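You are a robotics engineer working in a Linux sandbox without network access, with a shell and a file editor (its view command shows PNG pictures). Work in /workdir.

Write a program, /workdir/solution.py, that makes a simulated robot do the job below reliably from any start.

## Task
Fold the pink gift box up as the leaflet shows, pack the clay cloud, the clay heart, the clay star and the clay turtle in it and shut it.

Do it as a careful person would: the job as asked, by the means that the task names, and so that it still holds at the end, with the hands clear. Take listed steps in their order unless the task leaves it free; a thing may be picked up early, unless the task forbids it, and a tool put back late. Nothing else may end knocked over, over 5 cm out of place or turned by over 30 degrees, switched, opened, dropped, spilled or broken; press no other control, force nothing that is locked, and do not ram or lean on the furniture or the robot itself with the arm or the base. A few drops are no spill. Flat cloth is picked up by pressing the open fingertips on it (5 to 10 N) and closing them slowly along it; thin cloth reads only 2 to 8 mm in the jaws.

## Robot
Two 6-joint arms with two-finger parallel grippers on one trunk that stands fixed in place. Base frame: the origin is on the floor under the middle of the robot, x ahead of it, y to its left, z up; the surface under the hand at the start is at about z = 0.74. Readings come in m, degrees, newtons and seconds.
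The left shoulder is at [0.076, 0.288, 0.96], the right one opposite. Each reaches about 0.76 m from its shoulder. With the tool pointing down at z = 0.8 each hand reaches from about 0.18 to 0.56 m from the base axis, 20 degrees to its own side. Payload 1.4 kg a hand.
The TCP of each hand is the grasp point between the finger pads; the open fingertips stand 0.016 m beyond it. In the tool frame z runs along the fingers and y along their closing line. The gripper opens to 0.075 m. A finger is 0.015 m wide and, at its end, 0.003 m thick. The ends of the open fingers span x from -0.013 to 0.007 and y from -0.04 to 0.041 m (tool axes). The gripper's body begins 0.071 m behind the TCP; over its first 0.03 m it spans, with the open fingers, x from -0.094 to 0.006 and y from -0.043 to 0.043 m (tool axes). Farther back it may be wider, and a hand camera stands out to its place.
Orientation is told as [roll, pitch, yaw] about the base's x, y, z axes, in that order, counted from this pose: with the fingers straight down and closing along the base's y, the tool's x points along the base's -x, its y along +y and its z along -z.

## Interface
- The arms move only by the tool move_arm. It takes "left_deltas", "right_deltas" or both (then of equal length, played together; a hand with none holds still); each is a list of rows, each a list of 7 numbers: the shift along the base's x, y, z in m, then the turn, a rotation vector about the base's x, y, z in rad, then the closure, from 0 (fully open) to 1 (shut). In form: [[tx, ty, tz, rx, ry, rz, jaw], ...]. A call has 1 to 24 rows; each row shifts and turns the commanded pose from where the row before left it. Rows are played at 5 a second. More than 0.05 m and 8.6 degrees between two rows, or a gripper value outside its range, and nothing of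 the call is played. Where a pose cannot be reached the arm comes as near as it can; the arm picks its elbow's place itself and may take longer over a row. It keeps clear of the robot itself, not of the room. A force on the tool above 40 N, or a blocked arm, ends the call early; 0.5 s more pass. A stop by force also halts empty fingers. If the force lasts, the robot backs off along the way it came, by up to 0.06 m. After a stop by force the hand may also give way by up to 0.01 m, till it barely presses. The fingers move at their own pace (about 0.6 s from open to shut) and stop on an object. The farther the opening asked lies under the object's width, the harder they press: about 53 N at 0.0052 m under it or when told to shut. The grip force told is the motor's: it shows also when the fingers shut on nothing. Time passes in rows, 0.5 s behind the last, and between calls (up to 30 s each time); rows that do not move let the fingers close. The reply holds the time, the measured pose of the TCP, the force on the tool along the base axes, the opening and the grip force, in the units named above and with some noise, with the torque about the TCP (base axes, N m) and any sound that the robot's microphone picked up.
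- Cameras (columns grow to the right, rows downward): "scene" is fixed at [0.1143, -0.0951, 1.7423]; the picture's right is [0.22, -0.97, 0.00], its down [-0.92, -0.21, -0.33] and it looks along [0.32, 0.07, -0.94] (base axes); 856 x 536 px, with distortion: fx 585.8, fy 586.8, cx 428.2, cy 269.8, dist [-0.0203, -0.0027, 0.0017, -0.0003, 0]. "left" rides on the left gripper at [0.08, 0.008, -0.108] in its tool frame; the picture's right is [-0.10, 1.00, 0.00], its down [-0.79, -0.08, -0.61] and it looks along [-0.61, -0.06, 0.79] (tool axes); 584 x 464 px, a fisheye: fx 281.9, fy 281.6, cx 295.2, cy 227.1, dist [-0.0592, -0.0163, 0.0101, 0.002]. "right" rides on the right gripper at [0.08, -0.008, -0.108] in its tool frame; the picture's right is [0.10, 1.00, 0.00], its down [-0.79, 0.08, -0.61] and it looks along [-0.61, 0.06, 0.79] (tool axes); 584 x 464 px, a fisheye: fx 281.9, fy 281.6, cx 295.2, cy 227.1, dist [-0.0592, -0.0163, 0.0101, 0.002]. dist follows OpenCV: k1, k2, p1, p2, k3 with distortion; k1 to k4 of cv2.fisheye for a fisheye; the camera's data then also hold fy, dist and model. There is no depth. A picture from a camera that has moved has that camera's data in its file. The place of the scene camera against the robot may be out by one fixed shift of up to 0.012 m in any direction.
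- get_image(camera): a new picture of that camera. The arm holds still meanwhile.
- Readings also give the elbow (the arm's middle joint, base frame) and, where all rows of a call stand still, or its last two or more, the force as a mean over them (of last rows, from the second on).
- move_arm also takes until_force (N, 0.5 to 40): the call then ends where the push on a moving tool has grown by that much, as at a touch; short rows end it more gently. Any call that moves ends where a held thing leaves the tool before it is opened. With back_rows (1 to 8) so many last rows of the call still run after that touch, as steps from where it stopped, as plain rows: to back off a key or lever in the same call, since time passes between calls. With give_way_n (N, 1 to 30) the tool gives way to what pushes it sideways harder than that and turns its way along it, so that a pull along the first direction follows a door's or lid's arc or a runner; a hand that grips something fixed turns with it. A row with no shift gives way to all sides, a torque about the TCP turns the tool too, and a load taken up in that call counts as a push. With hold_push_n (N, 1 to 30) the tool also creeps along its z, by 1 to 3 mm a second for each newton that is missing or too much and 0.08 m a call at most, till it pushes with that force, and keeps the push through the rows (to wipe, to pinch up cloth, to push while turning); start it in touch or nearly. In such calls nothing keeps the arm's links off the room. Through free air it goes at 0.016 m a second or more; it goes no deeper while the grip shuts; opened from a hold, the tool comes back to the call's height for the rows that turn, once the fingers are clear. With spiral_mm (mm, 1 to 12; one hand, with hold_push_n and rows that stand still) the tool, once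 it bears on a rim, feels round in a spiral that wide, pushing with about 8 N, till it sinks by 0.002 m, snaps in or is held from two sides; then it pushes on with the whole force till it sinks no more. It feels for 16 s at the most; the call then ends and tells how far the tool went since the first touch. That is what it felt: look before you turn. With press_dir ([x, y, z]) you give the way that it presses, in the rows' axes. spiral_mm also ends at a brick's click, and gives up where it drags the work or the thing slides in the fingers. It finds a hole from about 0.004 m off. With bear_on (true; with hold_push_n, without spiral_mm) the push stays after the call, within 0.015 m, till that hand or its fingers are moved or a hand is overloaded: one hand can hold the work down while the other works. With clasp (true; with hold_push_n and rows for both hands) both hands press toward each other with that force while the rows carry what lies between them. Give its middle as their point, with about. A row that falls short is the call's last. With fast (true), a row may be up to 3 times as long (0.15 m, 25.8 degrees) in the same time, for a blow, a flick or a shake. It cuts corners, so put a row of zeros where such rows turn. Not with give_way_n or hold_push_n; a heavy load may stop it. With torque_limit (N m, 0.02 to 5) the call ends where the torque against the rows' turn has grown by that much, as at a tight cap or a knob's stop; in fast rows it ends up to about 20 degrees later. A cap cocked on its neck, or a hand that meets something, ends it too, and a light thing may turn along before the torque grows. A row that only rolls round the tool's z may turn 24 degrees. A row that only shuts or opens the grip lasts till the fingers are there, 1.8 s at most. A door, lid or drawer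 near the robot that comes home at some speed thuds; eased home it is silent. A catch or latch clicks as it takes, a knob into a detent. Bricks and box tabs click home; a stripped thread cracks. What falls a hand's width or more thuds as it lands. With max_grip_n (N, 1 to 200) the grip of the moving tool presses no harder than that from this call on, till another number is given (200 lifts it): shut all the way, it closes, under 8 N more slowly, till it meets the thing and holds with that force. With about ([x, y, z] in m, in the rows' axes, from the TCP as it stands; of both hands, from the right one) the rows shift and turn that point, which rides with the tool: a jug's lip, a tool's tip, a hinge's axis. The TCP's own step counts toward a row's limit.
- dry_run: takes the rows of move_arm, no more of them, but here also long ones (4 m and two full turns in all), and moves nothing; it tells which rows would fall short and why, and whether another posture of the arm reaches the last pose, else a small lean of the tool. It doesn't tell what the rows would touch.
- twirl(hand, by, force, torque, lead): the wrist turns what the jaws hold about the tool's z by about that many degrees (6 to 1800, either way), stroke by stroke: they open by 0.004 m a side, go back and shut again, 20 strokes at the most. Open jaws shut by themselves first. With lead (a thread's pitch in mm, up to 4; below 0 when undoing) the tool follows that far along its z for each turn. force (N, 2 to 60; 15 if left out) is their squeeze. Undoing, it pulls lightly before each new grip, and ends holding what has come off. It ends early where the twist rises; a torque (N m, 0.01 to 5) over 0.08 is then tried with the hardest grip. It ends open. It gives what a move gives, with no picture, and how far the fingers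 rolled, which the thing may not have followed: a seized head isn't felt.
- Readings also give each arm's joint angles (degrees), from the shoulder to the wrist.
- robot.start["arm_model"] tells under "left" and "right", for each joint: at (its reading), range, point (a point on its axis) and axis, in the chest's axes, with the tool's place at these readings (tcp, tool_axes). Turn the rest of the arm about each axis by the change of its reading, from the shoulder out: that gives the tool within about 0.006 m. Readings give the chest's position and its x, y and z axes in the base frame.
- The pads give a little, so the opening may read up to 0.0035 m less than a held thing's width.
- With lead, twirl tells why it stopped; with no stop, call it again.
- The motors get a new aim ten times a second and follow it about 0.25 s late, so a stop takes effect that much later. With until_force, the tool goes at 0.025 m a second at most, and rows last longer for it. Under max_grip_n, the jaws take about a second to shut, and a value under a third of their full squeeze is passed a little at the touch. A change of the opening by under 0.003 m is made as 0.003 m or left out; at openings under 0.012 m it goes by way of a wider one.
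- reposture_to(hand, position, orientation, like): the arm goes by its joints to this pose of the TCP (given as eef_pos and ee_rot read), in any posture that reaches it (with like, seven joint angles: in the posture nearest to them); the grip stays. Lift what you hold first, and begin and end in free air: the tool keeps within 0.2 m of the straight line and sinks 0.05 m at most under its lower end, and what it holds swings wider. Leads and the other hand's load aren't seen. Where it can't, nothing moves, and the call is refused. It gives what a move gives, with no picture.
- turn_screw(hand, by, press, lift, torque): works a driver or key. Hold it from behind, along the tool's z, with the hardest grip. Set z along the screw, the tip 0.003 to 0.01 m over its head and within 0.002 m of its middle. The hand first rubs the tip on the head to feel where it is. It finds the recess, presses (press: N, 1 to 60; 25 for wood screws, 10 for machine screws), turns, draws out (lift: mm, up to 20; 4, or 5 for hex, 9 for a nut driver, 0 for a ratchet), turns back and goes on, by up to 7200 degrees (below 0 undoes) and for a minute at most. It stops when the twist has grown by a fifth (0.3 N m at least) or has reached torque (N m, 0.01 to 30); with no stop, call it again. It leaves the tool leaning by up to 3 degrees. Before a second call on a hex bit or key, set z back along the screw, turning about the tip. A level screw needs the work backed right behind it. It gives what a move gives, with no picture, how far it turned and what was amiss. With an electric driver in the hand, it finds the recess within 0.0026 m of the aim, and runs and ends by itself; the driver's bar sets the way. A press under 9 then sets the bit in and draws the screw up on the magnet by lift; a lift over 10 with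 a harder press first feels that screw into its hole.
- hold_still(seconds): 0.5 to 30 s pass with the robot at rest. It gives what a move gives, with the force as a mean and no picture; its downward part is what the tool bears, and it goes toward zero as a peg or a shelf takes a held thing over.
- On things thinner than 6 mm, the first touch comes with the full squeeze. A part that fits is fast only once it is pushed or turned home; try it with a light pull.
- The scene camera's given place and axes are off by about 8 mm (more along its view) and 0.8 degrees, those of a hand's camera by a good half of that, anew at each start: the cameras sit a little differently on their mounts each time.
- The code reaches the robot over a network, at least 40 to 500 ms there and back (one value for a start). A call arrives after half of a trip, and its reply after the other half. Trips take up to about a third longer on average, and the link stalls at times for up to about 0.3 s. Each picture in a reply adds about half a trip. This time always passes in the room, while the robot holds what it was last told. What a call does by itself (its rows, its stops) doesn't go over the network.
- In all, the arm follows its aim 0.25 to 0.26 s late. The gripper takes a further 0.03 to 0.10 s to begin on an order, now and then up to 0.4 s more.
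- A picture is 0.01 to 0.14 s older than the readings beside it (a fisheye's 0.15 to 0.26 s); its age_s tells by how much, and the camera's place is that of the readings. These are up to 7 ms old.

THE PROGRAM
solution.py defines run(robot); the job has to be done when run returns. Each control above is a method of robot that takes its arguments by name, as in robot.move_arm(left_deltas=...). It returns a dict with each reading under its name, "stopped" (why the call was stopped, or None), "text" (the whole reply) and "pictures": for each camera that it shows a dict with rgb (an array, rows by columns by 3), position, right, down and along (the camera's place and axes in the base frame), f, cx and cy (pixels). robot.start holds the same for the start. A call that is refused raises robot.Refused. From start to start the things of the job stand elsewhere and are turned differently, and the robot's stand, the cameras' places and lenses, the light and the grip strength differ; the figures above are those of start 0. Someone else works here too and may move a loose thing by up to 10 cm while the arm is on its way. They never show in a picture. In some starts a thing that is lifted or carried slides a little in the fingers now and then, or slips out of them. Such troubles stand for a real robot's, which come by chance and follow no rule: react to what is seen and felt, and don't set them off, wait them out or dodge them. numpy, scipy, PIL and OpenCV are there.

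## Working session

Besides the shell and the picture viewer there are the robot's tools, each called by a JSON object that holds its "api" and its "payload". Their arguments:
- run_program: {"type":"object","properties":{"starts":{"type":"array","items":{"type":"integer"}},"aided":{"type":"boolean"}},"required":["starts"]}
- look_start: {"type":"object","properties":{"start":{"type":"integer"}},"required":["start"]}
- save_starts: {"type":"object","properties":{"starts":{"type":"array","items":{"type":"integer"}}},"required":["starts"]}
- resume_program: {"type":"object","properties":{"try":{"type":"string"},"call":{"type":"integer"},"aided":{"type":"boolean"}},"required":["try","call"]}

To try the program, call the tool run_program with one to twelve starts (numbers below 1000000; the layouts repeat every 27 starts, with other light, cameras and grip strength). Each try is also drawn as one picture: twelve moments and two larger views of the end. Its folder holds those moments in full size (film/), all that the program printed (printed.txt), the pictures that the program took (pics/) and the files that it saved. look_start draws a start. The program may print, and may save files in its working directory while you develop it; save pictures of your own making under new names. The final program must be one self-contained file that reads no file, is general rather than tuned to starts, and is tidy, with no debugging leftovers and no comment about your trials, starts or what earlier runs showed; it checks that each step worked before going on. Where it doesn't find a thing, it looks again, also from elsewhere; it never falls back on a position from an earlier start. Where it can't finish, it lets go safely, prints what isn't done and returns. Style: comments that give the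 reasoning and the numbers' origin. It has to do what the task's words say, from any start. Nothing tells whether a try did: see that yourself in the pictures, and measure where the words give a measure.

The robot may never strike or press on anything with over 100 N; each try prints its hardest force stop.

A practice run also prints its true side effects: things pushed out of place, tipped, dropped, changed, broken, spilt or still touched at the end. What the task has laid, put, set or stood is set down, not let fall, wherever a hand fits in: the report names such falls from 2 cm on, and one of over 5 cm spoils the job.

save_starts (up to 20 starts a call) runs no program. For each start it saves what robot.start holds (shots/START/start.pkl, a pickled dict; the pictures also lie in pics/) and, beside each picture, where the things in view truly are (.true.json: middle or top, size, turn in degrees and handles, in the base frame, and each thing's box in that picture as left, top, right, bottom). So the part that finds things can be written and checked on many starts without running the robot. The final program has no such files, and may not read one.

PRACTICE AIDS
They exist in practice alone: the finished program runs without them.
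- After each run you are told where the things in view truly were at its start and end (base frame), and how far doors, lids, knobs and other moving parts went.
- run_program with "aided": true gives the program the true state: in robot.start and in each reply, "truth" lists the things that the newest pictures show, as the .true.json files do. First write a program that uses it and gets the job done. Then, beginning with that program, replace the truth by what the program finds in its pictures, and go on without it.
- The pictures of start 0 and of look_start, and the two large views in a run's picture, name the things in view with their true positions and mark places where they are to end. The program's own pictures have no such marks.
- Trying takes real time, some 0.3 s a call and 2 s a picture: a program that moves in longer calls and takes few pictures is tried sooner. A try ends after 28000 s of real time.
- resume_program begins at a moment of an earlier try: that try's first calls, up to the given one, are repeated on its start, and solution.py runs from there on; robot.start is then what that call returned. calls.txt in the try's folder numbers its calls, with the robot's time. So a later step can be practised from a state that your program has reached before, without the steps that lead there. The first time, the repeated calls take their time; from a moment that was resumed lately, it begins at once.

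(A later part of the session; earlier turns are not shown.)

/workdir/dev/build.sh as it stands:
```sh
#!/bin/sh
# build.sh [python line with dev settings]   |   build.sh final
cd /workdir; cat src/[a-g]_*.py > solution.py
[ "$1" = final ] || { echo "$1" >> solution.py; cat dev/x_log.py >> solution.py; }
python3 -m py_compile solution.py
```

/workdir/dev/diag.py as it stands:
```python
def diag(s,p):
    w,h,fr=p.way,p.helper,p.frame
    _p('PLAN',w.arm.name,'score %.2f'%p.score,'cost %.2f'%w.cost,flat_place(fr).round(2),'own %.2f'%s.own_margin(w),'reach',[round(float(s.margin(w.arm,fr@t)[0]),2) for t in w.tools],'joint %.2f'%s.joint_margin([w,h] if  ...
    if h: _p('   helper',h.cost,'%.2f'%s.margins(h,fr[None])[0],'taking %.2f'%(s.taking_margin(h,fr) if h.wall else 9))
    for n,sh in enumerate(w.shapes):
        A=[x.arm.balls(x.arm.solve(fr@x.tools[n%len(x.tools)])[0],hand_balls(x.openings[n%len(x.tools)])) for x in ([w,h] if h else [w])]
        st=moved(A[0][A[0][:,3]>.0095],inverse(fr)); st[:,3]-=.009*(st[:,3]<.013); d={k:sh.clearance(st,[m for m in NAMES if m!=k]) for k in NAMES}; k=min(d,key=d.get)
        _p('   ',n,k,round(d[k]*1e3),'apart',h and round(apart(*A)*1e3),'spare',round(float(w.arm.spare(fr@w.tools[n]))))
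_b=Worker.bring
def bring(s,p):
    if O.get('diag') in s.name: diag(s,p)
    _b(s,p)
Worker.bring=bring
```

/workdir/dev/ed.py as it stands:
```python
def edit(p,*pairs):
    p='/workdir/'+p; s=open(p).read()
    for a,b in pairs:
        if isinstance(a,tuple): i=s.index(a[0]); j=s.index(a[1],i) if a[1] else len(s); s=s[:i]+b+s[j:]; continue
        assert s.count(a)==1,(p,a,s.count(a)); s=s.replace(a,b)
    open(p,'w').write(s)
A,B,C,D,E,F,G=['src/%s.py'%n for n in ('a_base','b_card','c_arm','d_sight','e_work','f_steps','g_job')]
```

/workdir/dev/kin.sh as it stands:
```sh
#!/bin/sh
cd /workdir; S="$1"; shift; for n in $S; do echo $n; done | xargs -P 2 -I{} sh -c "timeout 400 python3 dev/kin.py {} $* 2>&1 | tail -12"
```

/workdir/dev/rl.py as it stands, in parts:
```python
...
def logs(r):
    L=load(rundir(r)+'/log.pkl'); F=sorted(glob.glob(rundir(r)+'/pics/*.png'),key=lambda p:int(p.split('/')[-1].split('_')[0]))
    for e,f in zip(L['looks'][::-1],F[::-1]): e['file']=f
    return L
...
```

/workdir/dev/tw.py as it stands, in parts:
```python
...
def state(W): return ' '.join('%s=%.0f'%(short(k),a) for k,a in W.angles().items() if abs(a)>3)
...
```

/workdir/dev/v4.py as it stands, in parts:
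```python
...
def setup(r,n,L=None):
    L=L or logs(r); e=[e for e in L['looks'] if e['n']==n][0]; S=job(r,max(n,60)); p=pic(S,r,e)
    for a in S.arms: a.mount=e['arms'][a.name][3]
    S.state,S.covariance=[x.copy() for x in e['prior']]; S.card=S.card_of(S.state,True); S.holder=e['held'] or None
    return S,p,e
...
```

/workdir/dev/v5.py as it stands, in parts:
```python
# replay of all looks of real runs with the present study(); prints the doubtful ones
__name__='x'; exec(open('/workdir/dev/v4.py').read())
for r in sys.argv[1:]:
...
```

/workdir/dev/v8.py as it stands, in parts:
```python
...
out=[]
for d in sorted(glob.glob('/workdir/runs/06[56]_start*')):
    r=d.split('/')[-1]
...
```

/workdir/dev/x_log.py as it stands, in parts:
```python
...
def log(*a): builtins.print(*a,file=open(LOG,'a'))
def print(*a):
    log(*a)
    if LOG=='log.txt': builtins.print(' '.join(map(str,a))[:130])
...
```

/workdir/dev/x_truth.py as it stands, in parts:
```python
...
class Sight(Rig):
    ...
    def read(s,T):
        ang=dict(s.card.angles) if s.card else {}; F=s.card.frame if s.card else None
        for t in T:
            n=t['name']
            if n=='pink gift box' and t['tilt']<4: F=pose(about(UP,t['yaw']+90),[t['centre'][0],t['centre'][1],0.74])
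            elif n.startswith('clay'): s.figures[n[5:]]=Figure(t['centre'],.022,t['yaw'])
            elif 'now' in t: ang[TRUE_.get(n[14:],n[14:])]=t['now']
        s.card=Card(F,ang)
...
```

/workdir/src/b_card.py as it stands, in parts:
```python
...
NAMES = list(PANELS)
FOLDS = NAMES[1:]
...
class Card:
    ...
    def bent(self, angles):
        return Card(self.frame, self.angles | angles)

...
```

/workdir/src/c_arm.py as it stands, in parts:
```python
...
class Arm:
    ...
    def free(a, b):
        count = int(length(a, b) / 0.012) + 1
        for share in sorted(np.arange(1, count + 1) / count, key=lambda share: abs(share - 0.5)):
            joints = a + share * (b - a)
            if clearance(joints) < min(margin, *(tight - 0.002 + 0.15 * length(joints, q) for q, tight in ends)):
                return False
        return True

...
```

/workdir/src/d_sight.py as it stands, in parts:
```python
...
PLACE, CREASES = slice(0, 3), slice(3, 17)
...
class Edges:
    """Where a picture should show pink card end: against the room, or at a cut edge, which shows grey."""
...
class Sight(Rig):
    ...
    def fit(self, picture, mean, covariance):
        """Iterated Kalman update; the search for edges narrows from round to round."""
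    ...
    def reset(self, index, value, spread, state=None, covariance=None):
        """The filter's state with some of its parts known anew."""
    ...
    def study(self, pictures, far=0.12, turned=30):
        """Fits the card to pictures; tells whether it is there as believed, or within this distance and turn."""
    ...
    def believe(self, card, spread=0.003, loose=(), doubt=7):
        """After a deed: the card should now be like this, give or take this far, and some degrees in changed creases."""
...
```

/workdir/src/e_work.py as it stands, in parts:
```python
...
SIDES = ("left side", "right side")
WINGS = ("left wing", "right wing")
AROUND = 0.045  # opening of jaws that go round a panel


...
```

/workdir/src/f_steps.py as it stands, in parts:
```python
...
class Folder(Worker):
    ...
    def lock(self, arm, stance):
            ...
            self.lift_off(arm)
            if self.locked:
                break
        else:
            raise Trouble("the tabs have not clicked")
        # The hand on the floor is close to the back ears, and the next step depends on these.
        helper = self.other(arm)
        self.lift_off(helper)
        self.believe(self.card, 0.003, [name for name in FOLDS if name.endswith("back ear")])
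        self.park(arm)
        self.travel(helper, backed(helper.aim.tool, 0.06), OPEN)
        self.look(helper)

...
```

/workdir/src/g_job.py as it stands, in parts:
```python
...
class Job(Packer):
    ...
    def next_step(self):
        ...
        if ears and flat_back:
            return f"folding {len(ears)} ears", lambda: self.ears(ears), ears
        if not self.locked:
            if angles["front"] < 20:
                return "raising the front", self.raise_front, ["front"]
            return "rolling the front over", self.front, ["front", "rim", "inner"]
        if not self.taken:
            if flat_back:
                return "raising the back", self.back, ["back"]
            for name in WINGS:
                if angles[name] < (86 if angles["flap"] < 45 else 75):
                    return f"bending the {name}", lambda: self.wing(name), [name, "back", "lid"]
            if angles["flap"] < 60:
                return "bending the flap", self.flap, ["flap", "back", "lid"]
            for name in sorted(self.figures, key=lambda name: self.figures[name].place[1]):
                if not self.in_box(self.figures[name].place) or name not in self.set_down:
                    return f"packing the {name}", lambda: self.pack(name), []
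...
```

```bash
cd /workdir; sed -n 301,490p src/d_sight.py; sed -n 255,282p src/g_job.py; cat dev/kin.py
```

```text
    def study(self, pictures, far=0.12, turned=30):
        """Fits the card to pictures; tells whether it is there as believed, or within this distance and turn."""
        state, covariance = self.reset(TILT, 0, [0.005, 0.05, 0.05] if self.holder else 1e-4)
        best = self.fit_creases(pictures, state, covariance)
        if not best.good:
            looser = np.zeros(len(state))
            looser[PLACE], looser[CREASES] = [0.008, 0.008, 0.05], np.radians(4 + 4 * (np.abs(state[CREASES]) > 0.1))
            looser[[CREASES.start + FOLDS.index(name) for name in TRAY if self.locked]] = 0
            looser[TILT] = np.array([0.008, 0.1, 0.1]) * bool(self.holder)
            back = np.radians(7) * np.eye(len(state))[CREASES.start + FOLDS.index("back")]
            for sign in (0, 1, -1) if self.card.angles["back"] > 12 else [0]:
                fit = self.fit_creases(pictures, state + sign * back, covariance + np.diag(looser ** 2))
                best = fit if fit.score > best.score + 10 else best
        if not best.good:
            for seed in self.seeds(pictures, flat_place(self.card.frame), far, turned):
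                fit = self.fit_creases(pictures, *self.reset(PLACE, seed, [0.012, 0.012, 0.07], state, covariance))
                if fit.good and fit.right > 45 and fit.score > best.score + 25:
                    best = fit
        if best.fair:
            self.adopt(best)
        return best.fair

    def adopt(self, fit):
        self.state, self.covariance = fit[2:]
        self.card = self.card_of(self.state, flat=True)
        for arm in self.arms:
            arm.offsets = self.state[ERRORS[arm.name]][:12].reshape(2, 6).sum(0)

    def fit_creases(self, pictures, *prior):
        """Creases that are all but unknown are tried at each of their likely rests."""
        best = self.fit_all(pictures, *prior)
        for names, rests in RESTS.items():
            index = [CREASES.start + FOLDS.index(name) for name in names]
            if prior[1][index, index].max() > np.radians(20) ** 2:
                fits = [self.fit_all(pictures, *self.reset(index, np.radians(rest), 0.2, *prior)) for rest in rests]
                scores = [fit.score for fit in fits]
                if np.ptp(scores) > 12 and max(scores) > best.score + 10:
                    best = fits[np.argmax(scores)]
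                    prior = self.reset(index, best.state[index], 0.15, *prior)
        return best

    def believe(self, card, spread=0.003, loose=(), doubt=7):
        """After a deed: the card should now be like this, give or take this far, and some degrees in changed creases."""
        self.state[PLACE] = flat_place(card.frame) * [1, 1, np.pi / 180]
        self.covariance[PLACE, PLACE] += np.diag([1, 1, 60]) * spread ** 2
        for index, name in enumerate(FOLDS, CREASES.start):
            if self.locked and name in TRAY:
                self.state, self.covariance = self.reset([index], np.pi / 2, np.radians(2 if name in ("rim", "inner") else 0.5))
            elif name in loose or abs(card.angles[name] - self.card.angles[name]) > 0.5:
                self.state, self.covariance = self.reset([index], np.radians(card.angles[name]), np.radians(doubt))
            elif max(card.angles.values()) > 10:
                # The lid's own weight and the least touch shift where the back wall rests.
                self.covariance[index, index] += np.radians(2.5 if name == "back" else 0.7) ** 2
        self.card = self.card_of(self.state, flat=True)

    def picture(self, arm, picture=None):
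        name = arm.name if arm else "scene"
        if picture is None:
            if arm:
                self.wait(0.5)  # a hand's picture is a quarter of a second old
            picture = self.robot.get_image(camera=name)["pictures"][name]
        return Picture(picture, arm, np.vstack([other.balls() for other in self.arms if other is not arm]))

    def look(self, arm, strict=True):
        """Looks with a hand's camera, or with the scene's; gives the names of the figures seen."""
        picture = self.picture(arm)
        self.believe(self.card, 0.001)
        found, seen = self.study([picture]), self.spot_figures(picture)
        if strict and not found:
            raise Trouble("the card does not look as it should")
        return seen

    def mount_camera(self, arm, pictures):
        """Shifts the camera's mount till the open fingertips are where the pictures show them."""
        tips = TIP + np.array([[0.006, side * (arm.opening / 2 + 0.0025), 0] for side in (1, -1)])
        expected = pictures[0].project(apply(inverse(arm.mount), tips))
        pixels = np.median([picture.fingertips(expected) for picture in pictures], 0)
        rays = pictures[0].rays(pixels) @ arm.mount[:3, :3].T
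        across = np.eye(3) - rays[:, :, None] * rays[:, None]
        place = np.linalg.solve(across.sum(0), np.einsum("kij,kj->i", across, tips))
        if norm(place - arm.mount[:3, 3]) < 0.025:
            arm.mount = pose(arm.mount[:3, :3], place)

    def find_blank(self, pictures):
        """Searches the table for the flat blank, and learns the arms' errors from its known cut."""
        fits, seeds = [], []
        for x, y, heading in self.seeds(pictures[:3], np.array([0.4, 0, 0]), 0.24, 177):
            # Turned end for end about a point 0.07 m toward the lid, the blank covers nearly the same ground.
            seeds += [(x, y, heading), (x + 0.14 * np.cos(heading), y + 0.14 * np.sin(heading), heading + np.pi)]
        for seed in seeds:
            seed = *seed[:2], (seed[2] + np.pi) % (2 * np.pi) - np.pi
            fits.append(self.fit_all(pictures, self.reset(PLACE, seed, 0, 0 * SPREAD)[0], np.diag(SPREAD ** 2)))
            if fits[-1].wrong < 0.08 * fits[-1].right:
                break
        best = max(fits, key=lambda fit: fit.score)
        if not best.good or best.score < 300:
            raise Trouble("the flat blank is not to be seen")
        self.adopt(best)

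    def spot_figures(self, picture):
        """Notes the figures that this picture shows better than they were known, or elsewhere; gives their names."""
        camera, seen = self.camera(picture)[0], []

        def on_table(pixels):
            rays = picture.rays(pixels) @ camera[:3, :3].T
            far = (TABLE + FIGURE_HEIGHT / 2 + 0.001 - camera[2, 3]) / np.minimum(rays[:, 2], -1e-3)
            return camera[:3, 3] + far[:, None] * rays, far, rays

        for name, mask in picture.colours.items():
            parts = ndimage.label(ndimage.binary_closing(mask, iterations=2))[0]
            sizes = np.bincount(parts.ravel())
            for part in np.argsort(-sizes[1:])[:4] + 1 if name not in self.taken else ():
                blob = parts == part
                pixels = np.argwhere(blob)[:, ::-1]
                (place,), (far,), (ray,) = on_table([pixels.mean(0)])
                # From above a figure covers some 10 square cm, from the side 5.
                area = len(pixels) * (far / picture.focal[0]) ** 2
                if len(pixels) < 14 or not 2e-4 < area < 25e-4 or not (0.1 < place[0] < 0.9 and abs(place[1]) < 0.7):
                    continue
                # The lid's outside bears a print.
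                if self.card.ranges(camera[:3, 3], place[None], ["lid"])[0] < 0.9:
                    continue
                ring = ndimage.binary_dilation(blob, iterations=4) & ~ndimage.binary_dilation(blob)
                hidden = picture.dark[ring].mean() > 0.08 or area < 4.5e-4 or blob[[0, -1]].any() or blob[:, [0, -1]].any()
                spread = 0.001 + 0.012 * far / ray[2] ** 2 + 0.012 * hidden
                known = self.figures.get(name)
                if not known or spread < 1.3 * known.spread or norm(place - known.place) > 2 * (spread + known.spread):
                    self.figures[name] = Figure(place, on_table(pixels)[0] - place, spread)
                seen.append(name)
                break
        return seen

    def find_leaflet(self, pictures):
        """Triangulates its print, and gives those points. It stands like a tent, 0.4 m wide; it counts as a block."""
        sift, features, points = cv2.SIFT_create(contrastThreshold=0.02), [], [np.zeros((0, 3))]
        for picture in pictures:
            mask = ~ndimage.binary_dilation(ndimage.binary_opening(picture.unknown, iterations=3), iterations=5)
            spots, marks = sift.detectAndCompute(cv2.cvtColor(picture.rgb, cv2.COLOR_RGB2GRAY), mask.astype("uint8"))
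            if len(spots) > 10:
                camera = self.camera(picture)[0]
                features.append((camera[:3, 3], picture.rays([spot.pt for spot in spots]) @ camera[:3, :3].T, marks))
        for (a, rays, marks), (b, others, more) in itertools.combinations(features, 2):
            # Only rays that lie in one plane with both cameras can meet.
            unlike = cdist(marks, more) + 1e4 * (np.abs(unit(np.cross(b - a, rays)) @ others.T) > 0.02)
            first, second = np.sort(unlike, 1)[:, :2].T
            matched = (first < 0.7 * second) & (first < 230)
            rays, others = rays[matched], others[unlike.argmin(1)[matched]]
            normals = np.cross(rays, others)
            far = dot(np.cross(b - a, others), normals) / (dot(normals, normals) + 1e-12)
            points.append((a + far[:, None] * rays)[(far > 0.1) & (norm(normals) > 0.15)])
        points = np.vstack(points)
        points = points[((points > [0.36, -0.8, TABLE + 0.02]) & (points < [1.15, 0.8, TABLE + 0.3])).all(1)]
        chance, best = np.random.default_rng(0), np.zeros((0, 3))
        for _ in range(400 * (len(points) > 20)):
            a, b, c = points[chance.choice(len(points), 3, replace=False)]
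            normal = unit(np.cross(b - a, c - a) + 1e-12)
            near = points[(np.abs((points - a) @ normal) < 0.012) & (norm(points - a) < 0.45)]
            if abs(normal[2]) < 0.6 and len(near) > len(best):
                best = near
        best = best[(cdist(best, best) < 0.05).sum(1) > 3]
        if len(best) < 20:
            return best[:0]
        normal = np.linalg.svd(best - best.mean(0), full_matrices=False)[2][2]
        normal *= -np.sign(normal[2])  # the board leans back
        axes = np.array([unit(normal[:2]), unit(normal[1::-1] * [-1, 1])])
        foot = (best.mean(0) @ normal - TABLE * normal[2]) / norm(normal[:2])
        along = best[:, :2] @ axes[1]
        offsets = along - along[:, None]
        fitting = (offsets >= 0) & (offsets < 0.43)
        printed = fitting[fitting.sum(1).argmax()]
        low, high = along[printed].min(), along[printed].max()
        rim = max(0.015, 0.4 - (high - low))
        self.leaflet = axes, np.array([[foot - 0.005, low - rim], [foot + 0.2, high + rim]])
        return best[printed]

    def from_room(self, points):
        """How far these points are from the wall and from the leaflet, which is 0.29 m high at most and leans back."""
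        back = 0.2 * (points[..., 2] - TABLE)
        if self.leaflet is None:
            beside = 0.52 + back - points[..., 0]  # till it is found, keep to the near half of the table
        else:
            axes, (low, high) = self.leaflet
            local = points[..., :2] @ axes.T - back[..., None] * [1, 0]
            beside = norm(np.maximum(np.maximum(low - local, local - high), 0))
        return np.minimum(np.maximum(beside, points[..., 2] - TABLE - 0.29), self.wall - points[..., 1])

    def bounds(self, printed):
        """Room and table go at least as far to the left as the things on it, and the leaflet's print."""
        seen = [figure.place[1] + 0.06 for figure in self.figures.values()]
        room = max(*seen, *printed[:, 1], self.card.rims()[:, 1].max() + 0.03)
        self.wall, self.left_end = max(self.wall, room), min(0.41, room - 0.06)
        self.aside = min(0.27, self.left_end - 0.09)
        self.right_end = min(min(seen) - 0.065, self.card.rims()[:, 1].min() - 0.025)

    def withdraw(self):
        """Takes the load off both hands, lowers the card or a figure to what is under it, and lets everything go."""
        holder, self.holder = self.holder, None
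        for arm in sorted(self.arms, key=lambda arm: bool(holder) and arm is holder.arm):
            with contextlib.suppress(Trouble):
                self.move({arm: Aim(arm.tool, opening=arm.wanted_opening)})
                if holder and arm is holder.arm:
                    self.move({arm: Aim(self.card.frames[holder.wall] @ holder.grip)})
                elif arm.wanted_opening == 0 and arm.opening > 0.016:
                    self.move({arm: Aim(shift((TABLE - apply(arm.tool, TIP)[2]) * UP) @ arm.tool)}, until_force=8)
            with contextlib.suppress(Trouble):
                if arm.wanted_opening < arm.opening - 0.001 or apply(arm.tool, TIP)[2] < TABLE + 0.07 \
                        or self.card and self.card.clearance(arm.balls()) < 0.012:
                    self.open_and_leave(arm)
                arm.rebase()

    def next_step(self):
        """What the card and the figures call for next, in the leaflet's order: its name, the deed, and its creases."""
        if self.card is None:
"""planner-only run: every move succeeds. kin.py LAYOUT... [stop=word] [v=1]"""
import os; os.environ['OMP_NUM_THREADS']='1'
exec(open('/workdir/dev/rl.py').read()); import json,traceback
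exec(open('/workdir/dev/x_truth.py').read().split('\n')[5])
O=dict(a.split('=') for a in sys.argv[1:] if '=' in a); NS=[int(a) for a in sys.argv[1:] if '=' not in a]
def play(s,rows,options):
    s.rows+=len(next(iter(rows.values())))+4
    for a in rows:
        a.joints=a.goal.copy(); a.reading=a.chain.forward(a.joints)[0]
        a.opening=.041 if a.wanted_opening==.034 else a.wanted_opening or (.035 if 0<len(s.taken)<4 else .0087 if 'front' in [f.name for f in traceback.extract_stack()] else .0023)
    if 'lock' in [f.name for f in traceback.extract_stack()]: s.heard+='click'
Rig.play=play
def wait(s,t): s.rows+=t*5
Rig.wait=wait
def look(s,arm,strict=True,**k): s.rows+=8; return list(s.figures)
Sight.look=look; Worker.robot_allows=lambda *a: True
def survey(s):
    T={t['name']:t for f in glob.glob(f'/workdir/shots/{N%27}/pics/*.true.json') for t in json.load(open(f))['things']}; b=T['pink gift box']
    rng=np.random.default_rng(N); j=(N>=27)*1.
    s.state[PLACE]=np.array([*b['centre'][:2],np.radians((b['yaw']+270)%360-180)])+j*rng.normal(size=3)*[.01,.01,.03]; s.card=s.card_of(s.state)
    for a in s.arms: a.offsets=j*rng.normal(size=6)*np.radians([1.5,.8,.8,3,2,3])
    for k in FIGURES:
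        t=T['clay '+k]; g=np.stack(np.meshgrid(np.linspace(-1,1,21),np.linspace(-1,1,21),0),-1).reshape(-1,3); g=g[norm(g)<=1]*[.026 if k=='cloud' else .019,.017,0]
        s.figures[k]=Figure(np.array([*t['centre'][:2],.75]),g@about(UP,t['yaw']).T,.002)
    a,b=np.array(LEAF[N%27]).reshape(2,2); d=unit(b-a); A=np.array([[d[1],-d[0]],d]); s.leaflet=A,np.array([A@a-.025,A@b+[.15,.015]])
    s.bounds(np.array([[*a,0],[*b,0]]))
Job.survey=survey
_choose=Worker.choose
def choose(s,*a,**k):
    p=_choose(s,*a,**k); s.last=p; return p
Worker.choose=choose
_drag=Packer.drag
def drag(s,n):
    a,t,p=s.plan_drag(n); pl=s.figures[n].place; OUT.append('<%s r%.2f l%.0f ro%.0f b%.0f>'%(n[0],norm((pl-a.chain.foot)[:2]),np.degrees(np.arccos(-t[2,2])),np.degrees(np.arcsin(t[2,1])),-1e3*(apply(t,TIP+[.006,0,0])-pl)@unit(p))); _drag(s,n)
Packer.drag=drag
_next=Job.next_step
def next_step(s):
    st=_next(s)
    if st and 'first' in st[0] and O.get('shove') and not hasattr(s,'shoved'):
        s.shoved=1; rng=np.random.default_rng(N+5)
        for _ in range(200):
            a=rng.uniform(0,6.3); d=[*rng.uniform(.05,.1)*np.array([np.cos(a),np.sin(a)]),rng.uniform(-.35,.35)]; x=s.state.copy(); x[PLACE]+=d
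            if s.card_margin([s.shape()],s.card_of(x).frame[None])[0]>-.5: s.state=x; s.card=s.card_of(x); OUT.append('shove%s'%np.round(d,2)); break
    if s.name: OUT.append(s.name+(':%.2f'%s.last.score if s.last else '')+('@%.2f,%.2f,%.0f'%tuple(flat_place(s.card.frame)) if O.get('v') and s.last else ''))
    s.last=None; s.name=st and ''.join(w[:2] for w in st[0].split() if w not in('the',))
    return None if st and O.get('stop','#') in st[0] else st
Job.next_step=next_step
def print_(*a): OUT.append('[%s]'%' '.join(map(str,a)).split(': ')[-1])
_wd=Job.withdraw
def withdraw(s):
    if O.get('why'):
        tb=sys.exc_info()[2]; fr=[f for f,_ in traceback.walk_tb(tb)]; _p(sys.exc_info()[1],[(f.f_code.co_name,f.f_lineno) for f in fr[1:]]); globals()['FR']={f.f_code.co_name:f.f_locals for f in fr}; exec(open(O['why']).read(),globals()); sys.exit()
    _wd(s)
Job.withdraw=withdraw
Job.look_round=lambda s: s.park(*s.arms)
_p=print
if 'diag' in O: exec(open('/workdir/dev/diag.py').read())
for N in NS:
    OUT=[]; t=time.time(); print=print_
    S=Job(types.SimpleNamespace(start=start('x_start%d'%N),Refused=KeyError)); S.rows=0; S.name=None
    if 'job' in O: r,n=O['job'].split(':'); R=S.robot; S=job(r,int(n)); S.robot=R; S.rows=0; S.name=None; S.fickle=0; OUT.append(''); exec(O.get('do','pass'))
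    try: left=S.work()
    except Exception: left=traceback.format_exc()[-600:]
    print=_p; print(N,'LEFT '+left if left else 'ok','%.0fs robot %.0fs'%(time.time()-t,S.rows/5),' '.join(OUT[1:]),flush=True)
```

```bash
cd /workdir; dev/build.sh "PEEK=True; STOP=lambda s,r,name: len(TROUBLES)>=9 or r.clock>2200"; head -12 dev/rl.py; time dev/kin.sh "5 31 9 19"; python dev/v4.py 066_start33:447
```

```text
# helpers for real-run logs
import pickle,sys,time,types,glob
for f in sorted(glob.glob('/workdir/src/[a-g]_*.py')): exec(compile(open(f).read(),f,'exec'))
np.set_printoptions(suppress=True,linewidth=200,precision=2)
class Loader(pickle.Unpickler):
    def persistent_load(s,n): return globals()[n]
def load(p): return Loader(open(p,'rb')).load()
def rundir(r): return r if r.startswith('/') else '/workdir/runs/'+r
def logs(r):
    L=load(rundir(r)+'/log.pkl'); F=sorted(glob.glob(rundir(r)+'/pics/*.png'),key=lambda p:int(p.split('/')[-1].split('_')[0]))
    for e,f in zip(L['looks'][::-1],F[::-1]): e['file']=f
    return L
31 ok 72s robot 1092s putuas pustas pustas rafisi:0.70 rarisi:0.90 fo4ea:0.57 fo3ea:0.34 fo2ea:0.49 fo1ea:0.44 rafr:0.15 rofrov:0.24 raba:0.75 belewi:0.63 beriwi:0.42 befl:0.72 pacl:0.88 past patu pahe shli:-0.45
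5 ok 83s robot 1019s puheas putuas putuas pustas pustas rafisi:0.92 rarisi:0.84 fo4ea:0.56 fo3ea:0.56 fo2ea:0.38 fo1ea:0.49 rafr:0.58 rofrov:0.76 raba:0.78 belewi:0.61 beriwi:0.40 befl:0.81 pacl:0.91 pahe patu past shli:-0.44
9 ok 70s robot 1124s puclas <h r0.51 l52 ro-0 b8> puheas <s r0.63 l44 ro-0 b22> <s r0.55 l28 ro-0 b22> pustas pustas putuas putuas rafisi:0.93 ralesi:0.86 fo4ea:0.67 fo3ea:0.64 fo2ea:0.35 fo1ea:0.34 rafr:0.47 rofrov:0.80 raba:0.77 belewi:0.63 beriwi:0.43 befl:0.84 past:0.92 patu pahe pacl shli:-0.45
19 ok 74s robot 1050s puclas putuas putuas pustas pustas rafisi:0.93 rarisi:0.86 fo4ea:0.57 fo3ea:0.39 fo2ea:0.51 fo1ea:0.47 rafr:0.49 rofrov:0.80 raba:0.76 belewi:0.62 beriwi:0.40 befl:0.86 pahe:0.97 pacl past patu shli:-0.51
back 4.9 066_start33:447 165 8.0 [3 6 1] left back ear=75+14 tilt 0 [ 0. -0. -0.]
real	2m39.046s
user	4m55.781s
sys	0m4.062s
```

```bash
cd /workdir; cat dev/v4.py; sed -n 12,60p dev/rl.py; grep -n "look 4[0-9][0-9]\|STEP 4\|STEP 3" runs/066_start33/log.txt
```

```text
# python dev/v4.py RUN:n ...  -> pics/a.jpg with the edges of a fresh fit from the logged prior
exec(open('/workdir/dev/rl.py').read())
def setup(r,n,L=None):
    L=L or logs(r); e=[e for e in L['looks'] if e['n']==n][0]; S=job(r,max(n,60)); p=pic(S,r,e)
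    for a in S.arms: a.mount=e['arms'][a.name][3]
    S.state,S.covariance=[x.copy() for x in e['prior']]; S.card=S.card_of(S.state,True); S.holder=e['held'] or None
    return S,p,e
def err(S,e,lim=3.5):
    T=e['truth']; d=flat_place(S.card.frame)-T.get('place',flat_place(S.card.frame)); d[2]=(d[2]+180)%360-180
    return '%s %s'%((d*[1e3,1e3,1]).round().astype(int),' '.join('%s=%.0f%+.0f'%(k,v,S.card.angles[k]-v) for k,v in T['angles'].items() if abs(S.card.angles[k]-v)>lim))
if __name__=='__main__':
    ims=[]
    for a in sys.argv[1:]:
        r,n=a.split(':'); r=r if 'start' in r else '063_start'+r; S,p,e=setup(r,int(n))
        S.state,S.covariance=S.reset(p.errors.start+np.arange(6,12),0,POSTURE) if p.arm else (S.state,S.covariance)
        S.state,S.covariance=S.reset(TILT,0,[0.005,0.05,0.05] if S.holder else 1e-4)
        f=S.fit(p,S.state,S.covariance); print("back %.1f"%np.degrees(f.state[6]),end=" "); S.card=S.card_of(f.state,True); print(a,f.right,f.wrong,err(S,e),'tilt',e['truth'].get('tilt'),(f.state[TILT]*[1e3,57,57]).round(1))
        ims.append(draw(S,p,f.state,a))
    sheet(ims,cols=3,scale=.95)
    return L
def start(r): return pickle.load(open('/workdir/shots/%d/start.pkl'%(int(r.split('start' if 'start' in r else 'tw')[1])%27),'rb'))
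def job(r,n=None):
    ns=sorted(int(p.split('job')[-1][:-4]) for p in glob.glob(rundir(r)+'/job*.pkl')); n=max(k for k in ns if n is None or k<=n)
    return load(rundir(r)+'/job%d.pkl'%n)
def pic(S,r,e):
    for a in S.arms: a.joints,a.goal,a.offsets,mount,a.opening,a.wanted_opening=e['arms'][a.name]
    p=dict(e['pic'])
    if 'rgb' not in p: p['rgb']=cv2.imread(e['file'])[...,::-1].copy()
    P=Picture(p,{'left':S.left,'right':S.right}.get(e['cam']),np.vstack([a.balls() for a in S.arms if a.name!=e['cam']])); P.entry=e; return P
def draw(S,p,state=None,tag=''):
    state=S.state if state is None else state
    im=p.rgb[...,::-1].copy(); e=Edges(S.card_of(state),S.camera(p,state)[0],p)
    if len(e.panels):
        m=e.find(np.full(len(e.panels),2.5))
        for c,f,x in zip(e.centres,e.free,m): cv2.circle(im,tuple((c*16).astype(int)),18,((0,200,0) if f else (255,128,0)) if abs(x)<2.5 else (0,0,255),-1,cv2.LINE_AA,4)
    im=cv2.resize(im,(584,464)); cv2.putText(im,'%d %s'%(p.entry['n'],tag),(4,18),0,.6,(0,255,255),2); return im
def sheet(ims,path='/workdir/pics/a.jpg',cols=3,scale=1):
    ims=ims+[0*ims[0]]*(-len(ims)%cols); im=np.vstack([np.hstack(ims[i:i+cols]) for i in range(0,len(ims),cols)]); cv2.imwrite(path,cv2.resize(im,None,fx=scale,fy=scale,interpolation=cv2.INTER_AREA))
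def show(r,ns,scale=.8,cols=3):
    L=logs(r); ims=[]
    for e in L['looks']:
        if e['n'] in ns:
            S=job(r,max(e['n'],60)) if not r.startswith('/') else Job(types.SimpleNamespace(start=start(r))); p=pic(S,r,e)
            for a in S.arms: a.mount=e['arms'][a.name][3]
            ims.append(draw(S,p,e.get('post',S.state)))
    sheet(ims,scale=scale,cols=cols)
def moves(r,a,b,hand):
    for m in logs(r)['moves']:
        if a<=m['n']<=b:
            R=m['r']; T,F,pt,op,off=m['aim'][hand]; q=np.radians(R[hand+'_joint angles'] if hand+'_joint angles' in R else R[hand+'_joints'])[Chain.REAL]
            ch=Chain(start(r)['arm_model'][hand],np.array(start(r)['chest position'])); tool=pose(Rotation.from_euler('xyz',R[hand+'_ee_rot'],degrees=True).as_matrix()@TOOL_DOWN,R[hand+'_eef_pos']); tool=ch.forward(ch.solve(tool)[0]+off)[0]
            print(m['n'],'/'.join(m['by'][-2:]),'tip',((apply(tool,TIP)-[0,0,TABLE])*1e3).round(),'off',((apply(tool,TIP)-apply(T,TIP))*1e3).round(),'z',tool[:3,2],'q',np.degrees(q).round(),'F',F.round(),R[hand+'_contact_force'],'op %.1f'%(R[hand+'_opening']*1e3),'g',R[hand+'_gripper_force'])
def fingers(r,a,b,hand,truth=True):
    """both fingertips in the box's true axes (mm)"""
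    L=logs(r); ch=Chain(start(r)['arm_model'][hand],np.array(start(r)['chest position']))
    for m in L['moves']:
        if a<=m['n']<=b:
            R=m['r']; T,F,pt,op,off=m['aim'][hand]; tool=pose(Rotation.from_euler('xyz',R[hand+'_ee_rot'],degrees=True).as_matrix()@TOOL_DOWN,R[hand+'_eef_pos']); tool=ch.forward(ch.solve(tool)[0]+off)[0]
            e=([e for e in L['looks'] if 'place' in e['truth']][:1]+[e for e in L['looks'] if e['n']<=m['n'] and 'place' in e['truth']])[-1]; B=inverse(place_at(*e['truth']['place']) if truth else m['card'][0]); o=R[hand+'_opening']
            f=lambda t,o: sorted([tuple((apply(B@t,TIP+[0,s*o/2,0])*1e3).round().astype(int).tolist()) for s in (1,-1)])
            print(m['n'],m['by'][-1],*f(tool,o),'aim',*f(T,op),'F',(B[:3,:3]@F).round(1),(-B[:3,:3]@R[hand+'_contact_force']).round(1),'op %.1f'%(o*1e3),'g',R[hand+'_gripper_force'])
5:STEP 41 t=73 putting the heart aside
108:STEP 309 t=690 folding 2 ears
118:STEP 342 t=763 folding 1 ears
125:STEP 365 t=816 raising the front
132:STEP 386 t=865 rolling the front over
138:   look 447 l ok 159/17 [3 6 1] lbe=75+14
140:STEP 447 t=981 raising the back
142:   look 452 r ok 148/16 [3 6 1] lbe=75+14
144:   look 460 l ok 100/1 [4 6 2] lbe=75+14
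147:   look 474 l fair 65/16 x7 [2 9 0] lid=30-32 lbe=82+7
149:STEP 474 t=1041 bending the left wing
151:   look 482 r ok 75/7 [1 7 2] back=7+25 lbe=82+8
153:   look 494 l fair 102/21 x7 [3 5 1] lbe=82+7
```

View /workdir/pics/a.jpg

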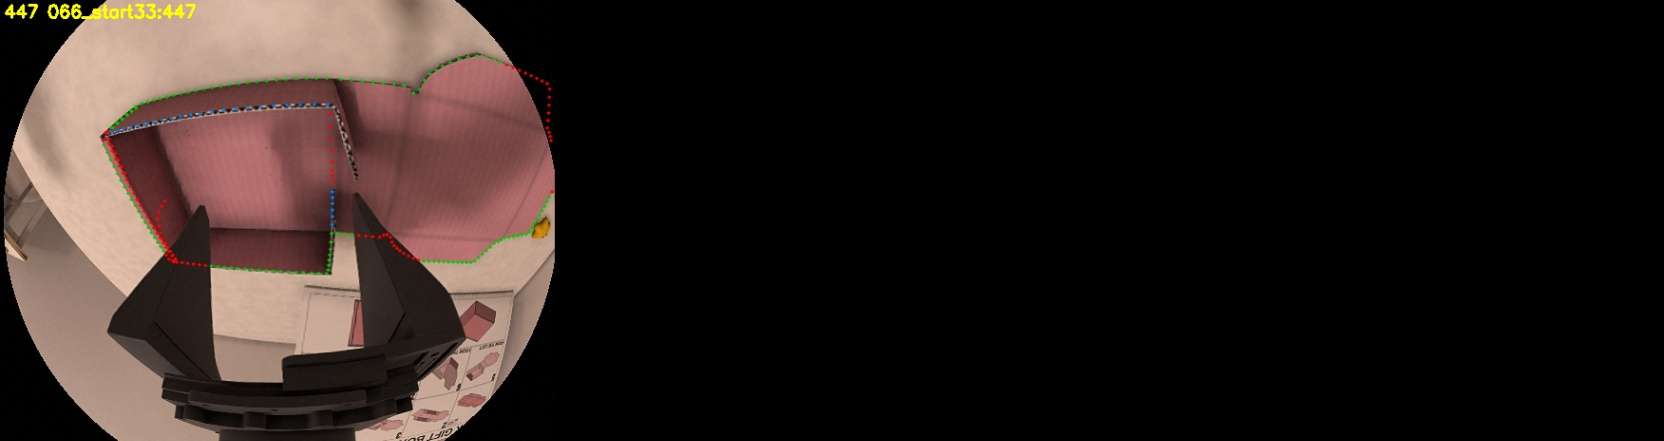

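```bash
cd /workdir; cat > /tmp/t1.py <<'E'
import sys; sys.argv=['x']
exec(open('/workdir/dev/v4.py').read().split("if __name__")[0])
S,p,e=setup('066_start33',447)
i=CREASES.start+FOLDS.index('left back ear'); print(np.degrees(S.state[i]),np.degrees(S.covariance[i,i]**.5))
_f=Edges.find
def f(s,w):
    m=_f(s,w); k=s.panels==NAMES.index('left back ear'); print(w[k].round(0),m[k].round(0),s.free[k]*1,s.outward[k][:1].round(1),s.facing[k][:1],s.grey[k].round(0)[:1]); return m
Edges.find=f
S.fit(p,S.state,S.covariance)
E
python /tmp/t1.py | head -12
```

```text
89.05336294624334 7.034912934784623
[19. 19. 19. 18. 18. 18. 18. 19.] [-30. -28. -27. -24. -21. -18. -15. -11.] [0 0 0 0 0 0 0 0] [[-1.  0.]] [0.] [2.]
[13. 13. 13. 12. 12. 12. 12. 12.] [-22. -22. -20. -19. -17. -15. -13. -11.] [0 0 0 0 0 0 0 0] [[-1.   0.1]] [0.03] [2.]
[9. 9. 9. 8. 8. 8. 8. 8.] [-22. -21. -20. -18. -16. -14. -11.  -9.] [0 0 0 0 0 0 0 0] [[-1.   0.1]] [0.02] [2.]
[6. 6. 6. 6. 6. 6. 6. 6.] [ nan  nan  nan  nan -14. -11.  -9.  -6.] [0 0 0 0 0 0 0 0] [[-1.   0.1]] [0.] [2.]
[4. 4. 4. 4. 4. 4. 4. 4.] [nan nan nan nan nan nan nan nan] [0 0 0 0 0 0 0 0] [[-1.  0.]] [0.01] [2.]
[3. 3. 3. 3. 3. 3. 3. 3.] [nan nan nan nan nan nan nan nan] [0 0 0 0 0 0 0 0] [[-1.  0.]] [0.] [2.]
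[2. 2. 2. 2. 2. 2. 2. 2.] [nan nan nan nan nan nan nan nan] [0 0 0 0 0 0 0 0] [[-1.  0.]] [0.] [2.]
[2. 2. 2. 2. 2. 2. 2. 2.] [nan nan nan nan nan nan nan nan] [0 0 0 0 0 0 0 0] [[-1.  0.]] [0.] [2.]
[2. 2. 2. 2. 2. 2. 2. 2.] [nan nan nan nan nan nan nan nan] [0 0 0 0 0 0 0 0] [[-1.  0.]] [0.] [2.]
[2. 2. 2. 2. 2. 2. 2. 2.] [nan nan nan nan nan nan nan nan] [0 0 0 0 0 0 0 0] [[-1.  0.]] [0.] [2.]
[2. 2. 2. 2. 2. 2. 2. 2.] [nan nan nan nan nan nan nan nan] [0 0 0 0 0 0 0 0] [[-1.  0.]] [0.] [2.]
```

```bash
cd /workdir; cat > /tmp/t1.py <<'E'
import sys,re; sys.argv=['x']
exec(open('/workdir/dev/v4.py').read().split("if __name__")[0])
for d in sorted(glob.glob('/workdir/runs/06[56]_start*')):
    r=d.split('/')[-1]; m=re.search(r'STEP (\d+) t=\d+ raising the back',open(d+'/log.txt').read())
    if not m: continue
    n=int(m[1]); L=logs(r); out=[]
    if not [e for e in L['looks'] if e['n']==n and 'prior' in e]: continue
    for mean,sp in ((None,7),(85,10),(85,13)):
        S,p,e=setup(r,n,L); idx=[CREASES.start+FOLDS.index(k+' back ear') for k in('left','right')]
        if mean: S.state,S.covariance=S.reset(idx,np.radians(mean),np.radians(sp))
        S.study([p]); out.append(np.degrees(S.state[idx]).round())
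    print(r,[round(e['truth']['angles'].get(k+' back ear',-1)) for k in('left','right')],*out)
E
python /tmp/t1.py
```

```text
066_start28 [89, 82] [88. 88.] [88. 81.] [88. 81.]
066_start29 [90, 88] [89. 87.] [85. 87.] [82. 87.]
066_start31 [57, 88] [91. 88.] [85. 88.] [85. 88.]
066_start33 [75, 89] [89. 88.] [74. 89.] [74. 89.]
066_start37 [88, 87] [86. 87.] [85. 85.] [85. 84.]
066_start42 [90, 88] [90. 88.] [85. 86.] [86. 86.]
066_start48 [87, 82] [87. 88.] [87. 81.] [87. 81.]
066_start51 [90, 90] [90. 91.] [90. 90.] [90. 90.]
066_start52 [90, 90] [90. 90.] [90. 89.] [90. 89.]
```

```bash
cd /workdir; python - <<'E'
exec(open('dev/ed.py').read())
edit(F,('''        self.believe(self.card, 0.003, [name for name in FOLDS if name.endswith("back ear")])
''','''        self.believe(self.card.bent(dict.fromkeys(BACK_EARS, 86)), 0.003, BACK_EARS, 10)
'''))
edit(E,('''WINGS = ("left wing", "right wing")
''','''WINGS = ("left wing", "right wing")
BACK_EARS = ("left back ear", "right back ear")
'''))
edit(G,('''return "raising the back", self.back, ["back"]''','''return "raising the back", self.back, ["back", *BACK_EARS]'''))
E
dev/build.sh "PEEK=True; STOP=lambda s,r,name: len(TROUBLES)>=9 or r.clock>2200"; rm -rf /tmp/src_067; cp -r src /tmp/src_067
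(for n in 3 26 57 80 84 107 30 53; do timeout 600 python3 dev/kin.py $n v=1 2>&1 | tail -3; done; for n in 28 29 32 35 36 39 41 44 47 50; do timeout 600 python3 dev/kin.py $n shove=1 stop=ears 2>&1 | tail -3; done) > /tmp/kin_bg.txt 2>&1 &
echo started
```

```text
started
```

{"api": "run_program", "payload": {"starts": [57,58,59,63,65,67,70,73,74,76,77,80], "aided": true}}

```text
start 57: the program ran to its end; ended at 223 s after 132 calls; force stops 0; side effects: none; picture: runs/067_start57/film.png
truly, at the start (base frame, m): pink gift box middle [0.416, -0.057, 0.741], turned 170.0 degrees; clay cloud middle [0.644, 0.155, 0.749], turned 78.0 degrees; pink gift box inside top [0.416, -0.059, 0.743], turned 170.0 degrees; clay heart middle [0.587, -0.27, 0.749], turned -73.0 degrees; clay star middle [0.262, -0.202, 0.749], turned -92.0 degrees; clay turtle middle [0.22, -0.063, 0.749], turned 86.0 degrees; pink gift box right front ear middle [0.334, 0.066, 0.741], turned to -0.0 degrees (shut 90.0, open 0.0); pink gift box right lid wing middle [0.29, -0.251, 0.741], turned to 0.0 degrees (shut 90.0, open 0.0); pink gift box lid middle [0.381, -0.264, 0.741], turned to 0.0 degrees (shut 90.0, open 0.0); pink gift box right back ear middle [0.298, -0.145, 0.741], turned to 0.0 degrees (shut 90.0, open 0.0); pink gift box back wall middle [0.398, -0.163, 0.741], turned to -0.0 degrees (shut 90.0, open 0.0); pink gift box front wall middle [0.435, 0.048, 0.741], turned to -0.0 degrees (shut 90.0, open 0.0); pink gift box wall top middle [0.44, 0.077, 0.741], turned to -0.0 degrees (shut 90.0, open 0.0); pink gift box right side middle [0.316, -0.04, 0.741], turned to -0.0 degrees (shut 90.0, open 0.0); pink gift box inner wall middle [0.445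, 0.105, 0.741], turned to 0.0 degrees (shut 90.0, open 0.0); pink gift box lid flap middle [0.364, -0.359, 0.741], turned to 0.0 degrees (shut 90.0, open 0.0)
truly, at the end (base frame, m): pink gift box middle [0.416, -0.057, 0.741], turned 170.0 degrees; clay cloud middle [0.644, 0.155, 0.749], turned 78.0 degrees; pink gift box inside top [0.416, -0.059, 0.743], turned 170.0 degrees; clay heart middle [0.587, -0.27, 0.749], turned -73.0 degrees; clay star middle [0.262, -0.202, 0.749], turned -92.0 degrees; clay turtle middle [0.22, -0.063, 0.749], turned 86.0 degrees; pink gift box right lid wing middle [0.29, -0.251, 0.741], turned to 0.0 degrees (shut 90.0, open 0.0); pink gift box lid flap middle [0.364, -0.359, 0.741], turned to 0.0 degrees (shut 90.0, open 0.0); pink gift box lid middle [0.381, -0.264, 0.741], turned to 0.0 degrees (shut 90.0, open 0.0); pink gift box right back ear middle [0.298, -0.145, 0.741], turned to 0.0 degrees (shut 90.0, open 0.0); pink gift box back wall middle [0.398, -0.163, 0.741], turned to -0.0 degrees (shut 90.0, open 0.0); pink gift box left lid wing middle [0.47, -0.283, 0.741], turned to 0.0 degrees (shut 90.0, open 0.0); pink gift box right front ear middle [0.334, 0.066, 0.741], turned to -0.0 degrees (shut 90.0, open 0.0); pink gift box right side middle [0.316, -0.04, 0.741], turned to -0.0 degrees (shut 90.0, open 0.0); pink gift box left back ear middle [0.499, -0.18, 0.741], turned to 0.0 degrees (shut 90.0, open 0.0); pink gift box inner wall middle [0.445, 0.105, 0.741], turned to 0.0 degrees (shut 90.0, open 0.0)
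truly, parts that move: pink gift box right front ear turns from 90 (shut) to 0 (open) degrees: -0 at the start, -0 to -0 on the way, -0 at the end; pink gift box right lid wing turns from 90 (shut) to 0 (open) degrees: 0 at the start, 0 to 0 on the way, 0 at the end; pink gift box lid turns from 90 (shut) to 0 (open) degrees: 0 at the start, 0 to 0 on the way, 0 at the end; pink gift box right back ear turns from 90 (shut) to 0 (open) degrees: 0 at the start, 0 to 0 on the way, 0 at the end; pink gift box back wall turns from 90 (shut) to 0 (open) degrees: -0 at the start, -0 to -0 on the way, -0 at the end; pink gift box front wall turns from 90 (shut) to 0 (open) degrees: -0 at the start, -0 to -0 on the way, -0 at the end; pink gift box wall top turns from 90 (shut) to 0 (open) degrees: -0 at the start, -0 to -0 on the way, -0 at the end; pink gift box right side turns from 90 (shut) to 0 (open) degrees: -0 at the start, -0 to -0 on the way, -0 at the end
Trouble in putting the turtle aside: no way to reach the turtle
Trouble in putting the turtle aside: no way to reach the turtle
Trouble in putting the turtle aside: no way to reach the turtle
Trouble in putting the turtle aside: no way to reach the turtle
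Trouble in putting the turtle aside: no way to reach the turtle
Trouble in putting the turtle aside: no way to reach the turtle
Trouble in putting the turtle aside: no way to reach the turtle
Not done: putting the turtle aside, and what follows it.

start 58: the program ran to its end; ended at 1390 s after 696 calls; force stops 1, the hardest at 40 N; side effects: none; picture: runs/067_start58/film.png
truly, at the start (base frame, m): pink gift box middle [0.302, 0.079, 0.741], turned -102.0 degrees; clay cloud middle [0.352, 0.308, 0.749], turned -136.0 degrees; pink gift box inside top [0.303, 0.079, 0.743], turned -102.0 degrees; clay heart middle [0.331, 0.42, 0.749], turned -89.0 degrees; clay star middle [0.572, -0.137, 0.749], turned 153.0 degrees; clay turtle middle [0.294, -0.099, 0.749], turned -35.0 degrees; pink gift box left side middle [0.322, 0.179, 0.741], turned to -0.0 degrees (shut 90.0, open 0.0); pink gift box left back ear middle [0.427, 0.158, 0.741], turned to 0.0 degrees (shut 90.0, open 0.0); pink gift box right side middle [0.281, -0.021, 0.741], turned to -0.0 degrees (shut 90.0, open 0.0); pink gift box right front ear middle [0.176, 0.001, 0.741], turned to -0.0 degrees (shut 90.0, open 0.0); pink gift box left front ear middle [0.217, 0.201, 0.741], turned to -0.0 degrees (shut 90.0, open 0.0); pink gift box right back ear middle [0.386, -0.042, 0.741], turned to 0.0 degrees (shut 90.0, open 0.0); pink gift box front wall middle [0.197, 0.101, 0.741], turned to -0.0 degrees (shut 90.0, open 0.0); pink gift box wall top middle [0.168, 0.107, 0.741], turned to -0.0 degrees (shut 90.0, open 0.0); box leaflet middle [0.595, 0.403, 0.873], turned -106.0 degrees; pink gift box back wall middle [0.407, 0.058, 0.741], turned to -0.0 degrees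 (shut 90.0, open 0.0)
truly, at the end (base frame, m): pink gift box right lid wing middle [0.313, -0.138, 0.77], turned to 92.0 degrees (shut 90.0, open 0.0); pink gift box right side middle [0.306, -0.138, 0.767], turned to 90.2 degrees (shut 90.0, open 0.0); pink gift box lid middle [0.371, -0.096, 0.79], turned to 94.4 degrees (shut 90.0, open 0.0); pink gift box back wall middle [0.418, -0.155, 0.767], turned to 87.6 degrees (shut 90.0, open 0.0); pink gift box wall top middle [0.317, -0.029, 0.793], turned to 86.0 degrees (shut 90.0, open 0.0); pink gift box lid flap middle [0.323, -0.035, 0.766], turned to 85.4 degrees (shut 90.0, open 0.0); pink gift box inner wall middle [0.32, -0.032, 0.768], turned to 93.2 degrees (shut 90.0, open 0.0); pink gift box front wall middle [0.315, -0.026, 0.767], turned to 89.5 degrees (shut 90.0, open 0.0); box leaflet middle [0.595, 0.403, 0.873], turned -106.0 degrees; pink gift box left side middle [0.426, -0.042, 0.767], turned to 90.2 degrees (shut 90.0, open 0.0)
truly, parts that move: pink gift box left side turns from 90 (shut) to 0 (open) degrees: -0 at the start, -0.1 to 144.6 on the way, 90.2 at the end; pink gift box left back ear turns from 90 (shut) to 0 (open) degrees: 0 at the start, -18.4 to 151.5 on the way, 89.5 at the end; pink gift box right side turns from 90 (shut) to 0 (open) degrees: -0 at the start, -0 to 147 on the way, 90.2 at the end; pink gift box right front ear turns from 90 (shut) to 0 (open) degrees: -0 at the start, -24.4 to 141.3 on the way, 89.6 at the end; pink gift box left front ear turns from 90 (shut) to 0 (open) degrees: -0 at the start, -18.1 to 142.7 on the way, 89.6 at the end; pink gift box right back ear turns from 90 (shut) to 0 (open) degrees: 0 at the start, -24.8 to 149 on the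 way, 89.5 at the end; pink gift box front wall turns from 90 (shut) to 0 (open) degrees: -0 at the start, -5.3 to 91.1 on the way, 89.5 at the end; pink gift box wall top turns from 90 (shut) to 0 (open) degrees: -0 at the start, -1.2 to 97.9 on the way, 86 at the end
Trouble in putting the star aside: stopped in row 3 (right hand): the held thing left the tool; the commanded pose is now the meas
Trouble in raising the first side: stopped in row 11 (right hand): the force on the tool passed its limit at 40 N (the readings ar
The box is folded, packed and shut.

start 59: the program ran to its end; ended at 1350 s after 673 calls; force stops 0; side effects: none; picture: runs/067_start59/film.png
truly, at the start (base frame, m): pink gift box middle [0.371, 0.045, 0.741], turned -103.0 degrees; clay cloud middle [0.484, 0.327, 0.749], turned 79.0 degrees; pink gift box inside top [0.373, 0.045, 0.743], turned -103.0 degrees; clay heart middle [0.391, 0.229, 0.749], turned -161.0 degrees; clay star middle [0.471, -0.209, 0.749], turned 44.0 degrees; clay turtle middle [0.549, -0.179, 0.749], turned 47.0 degrees; pink gift box right side middle [0.347, -0.054, 0.741], turned to -0.0 degrees (shut 90.0, open 0.0); pink gift box right front ear middle [0.243, -0.029, 0.741], turned to -0.0 degrees (shut 90.0, open 0.0); pink gift box left front ear middle [0.29, 0.169, 0.741], turned to -0.0 degrees (shut 90.0, open 0.0); pink gift box right back ear middle [0.451, -0.079, 0.741], turned to 0.0 degrees (shut 90.0, open 0.0); pink gift box front wall middle [0.267, 0.07, 0.741], turned to -0.0 degrees (shut 90.0, open 0.0); pink gift box wall top middle [0.238, 0.076, 0.741], turned to -0.0 degrees (shut 90.0, open 0.0); pink gift box left side middle [0.394, 0.144, 0.741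], turned to -0.0 degrees (shut 90.0, open 0.0); pink gift box inner wall middle [0.211, 0.083, 0.741], turned to 0.0 degrees (shut 90.0, open 0.0); pink gift box back wall middle [0.475, 0.02, 0.741], turned to -0.0 degrees (shut 90.0, open 0.0); pink gift box left back ear middle [0.498, 0.12, 0.741], turned to 0.0 degrees (shut 90.0, open 0.0)
truly, at the end (base frame, m): pink gift box right side middle [0.318, -0.126, 0.767], turned to 89.8 degrees (shut 90.0, open 0.0); pink gift box right lid wing middle [0.324, -0.124, 0.769], turned to 91.9 degrees (shut 90.0, open 0.0); pink gift box lid middle [0.376, -0.075, 0.789], turned to 92.5 degrees (shut 90.0, open 0.0); pink gift box back wall middle [0.43, -0.129, 0.767], turned to 90.0 degrees (shut 90.0, open 0.0); pink gift box wall top middle [0.317, -0.016, 0.793], turned to 87.9 degrees (shut 90.0, open 0.0); pink gift box inner wall middle [0.319, -0.019, 0.768], turned to 91.3 degrees (shut 90.0, open 0.0); pink gift box front wall middle [0.314, -0.014, 0.767], turned to 89.4 degrees (shut 90.0, open 0.0); pink gift box left side middle [0.426, -0.017, 0.767], turned to 89.5 degrees (shut 90.0, open 0.0)
truly, parts that move: pink gift box right side turns from 90 (shut) to 0 (open) degrees: -0 at the start, -0 to 145.5 on the way, 89.8 at the end; pink gift box right front ear turns from 90 (shut) to 0 (open) degrees: -0 at the start, -20.6 to 140.3 on the way, 89.6 at the end; pink gift box left front ear turns from 90 (shut) to 0 (open) degrees: -0 at the start, -27.8 to 141.8 on the way, 89.6 at the end; pink gift box right back ear turns from 90 (shut) to 0 (open) degrees: 0 at the start, -20.9 to 151.5 on the way, 89.7 at the end; pink gift box front wall turns from 90 (shut) to 0 (open) degrees: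 -0 at the start, -4.6 to 91.6 on the way, 89.4 at the end; pink gift box wall top turns from 90 (shut) to 0 (open) degrees: -0 at the start, -0 to 97.2 on the way, 87.9 at the end; pink gift box left side turns from 90 (shut) to 0 (open) degrees: -0 at the start, -0.5 to 148.5 on the way, 89.5 at the end; pink gift box inner wall turns from 90 (shut) to 0 (open) degrees: 0 at the start, 0 to 108.8 on the way, 91.3 at the end
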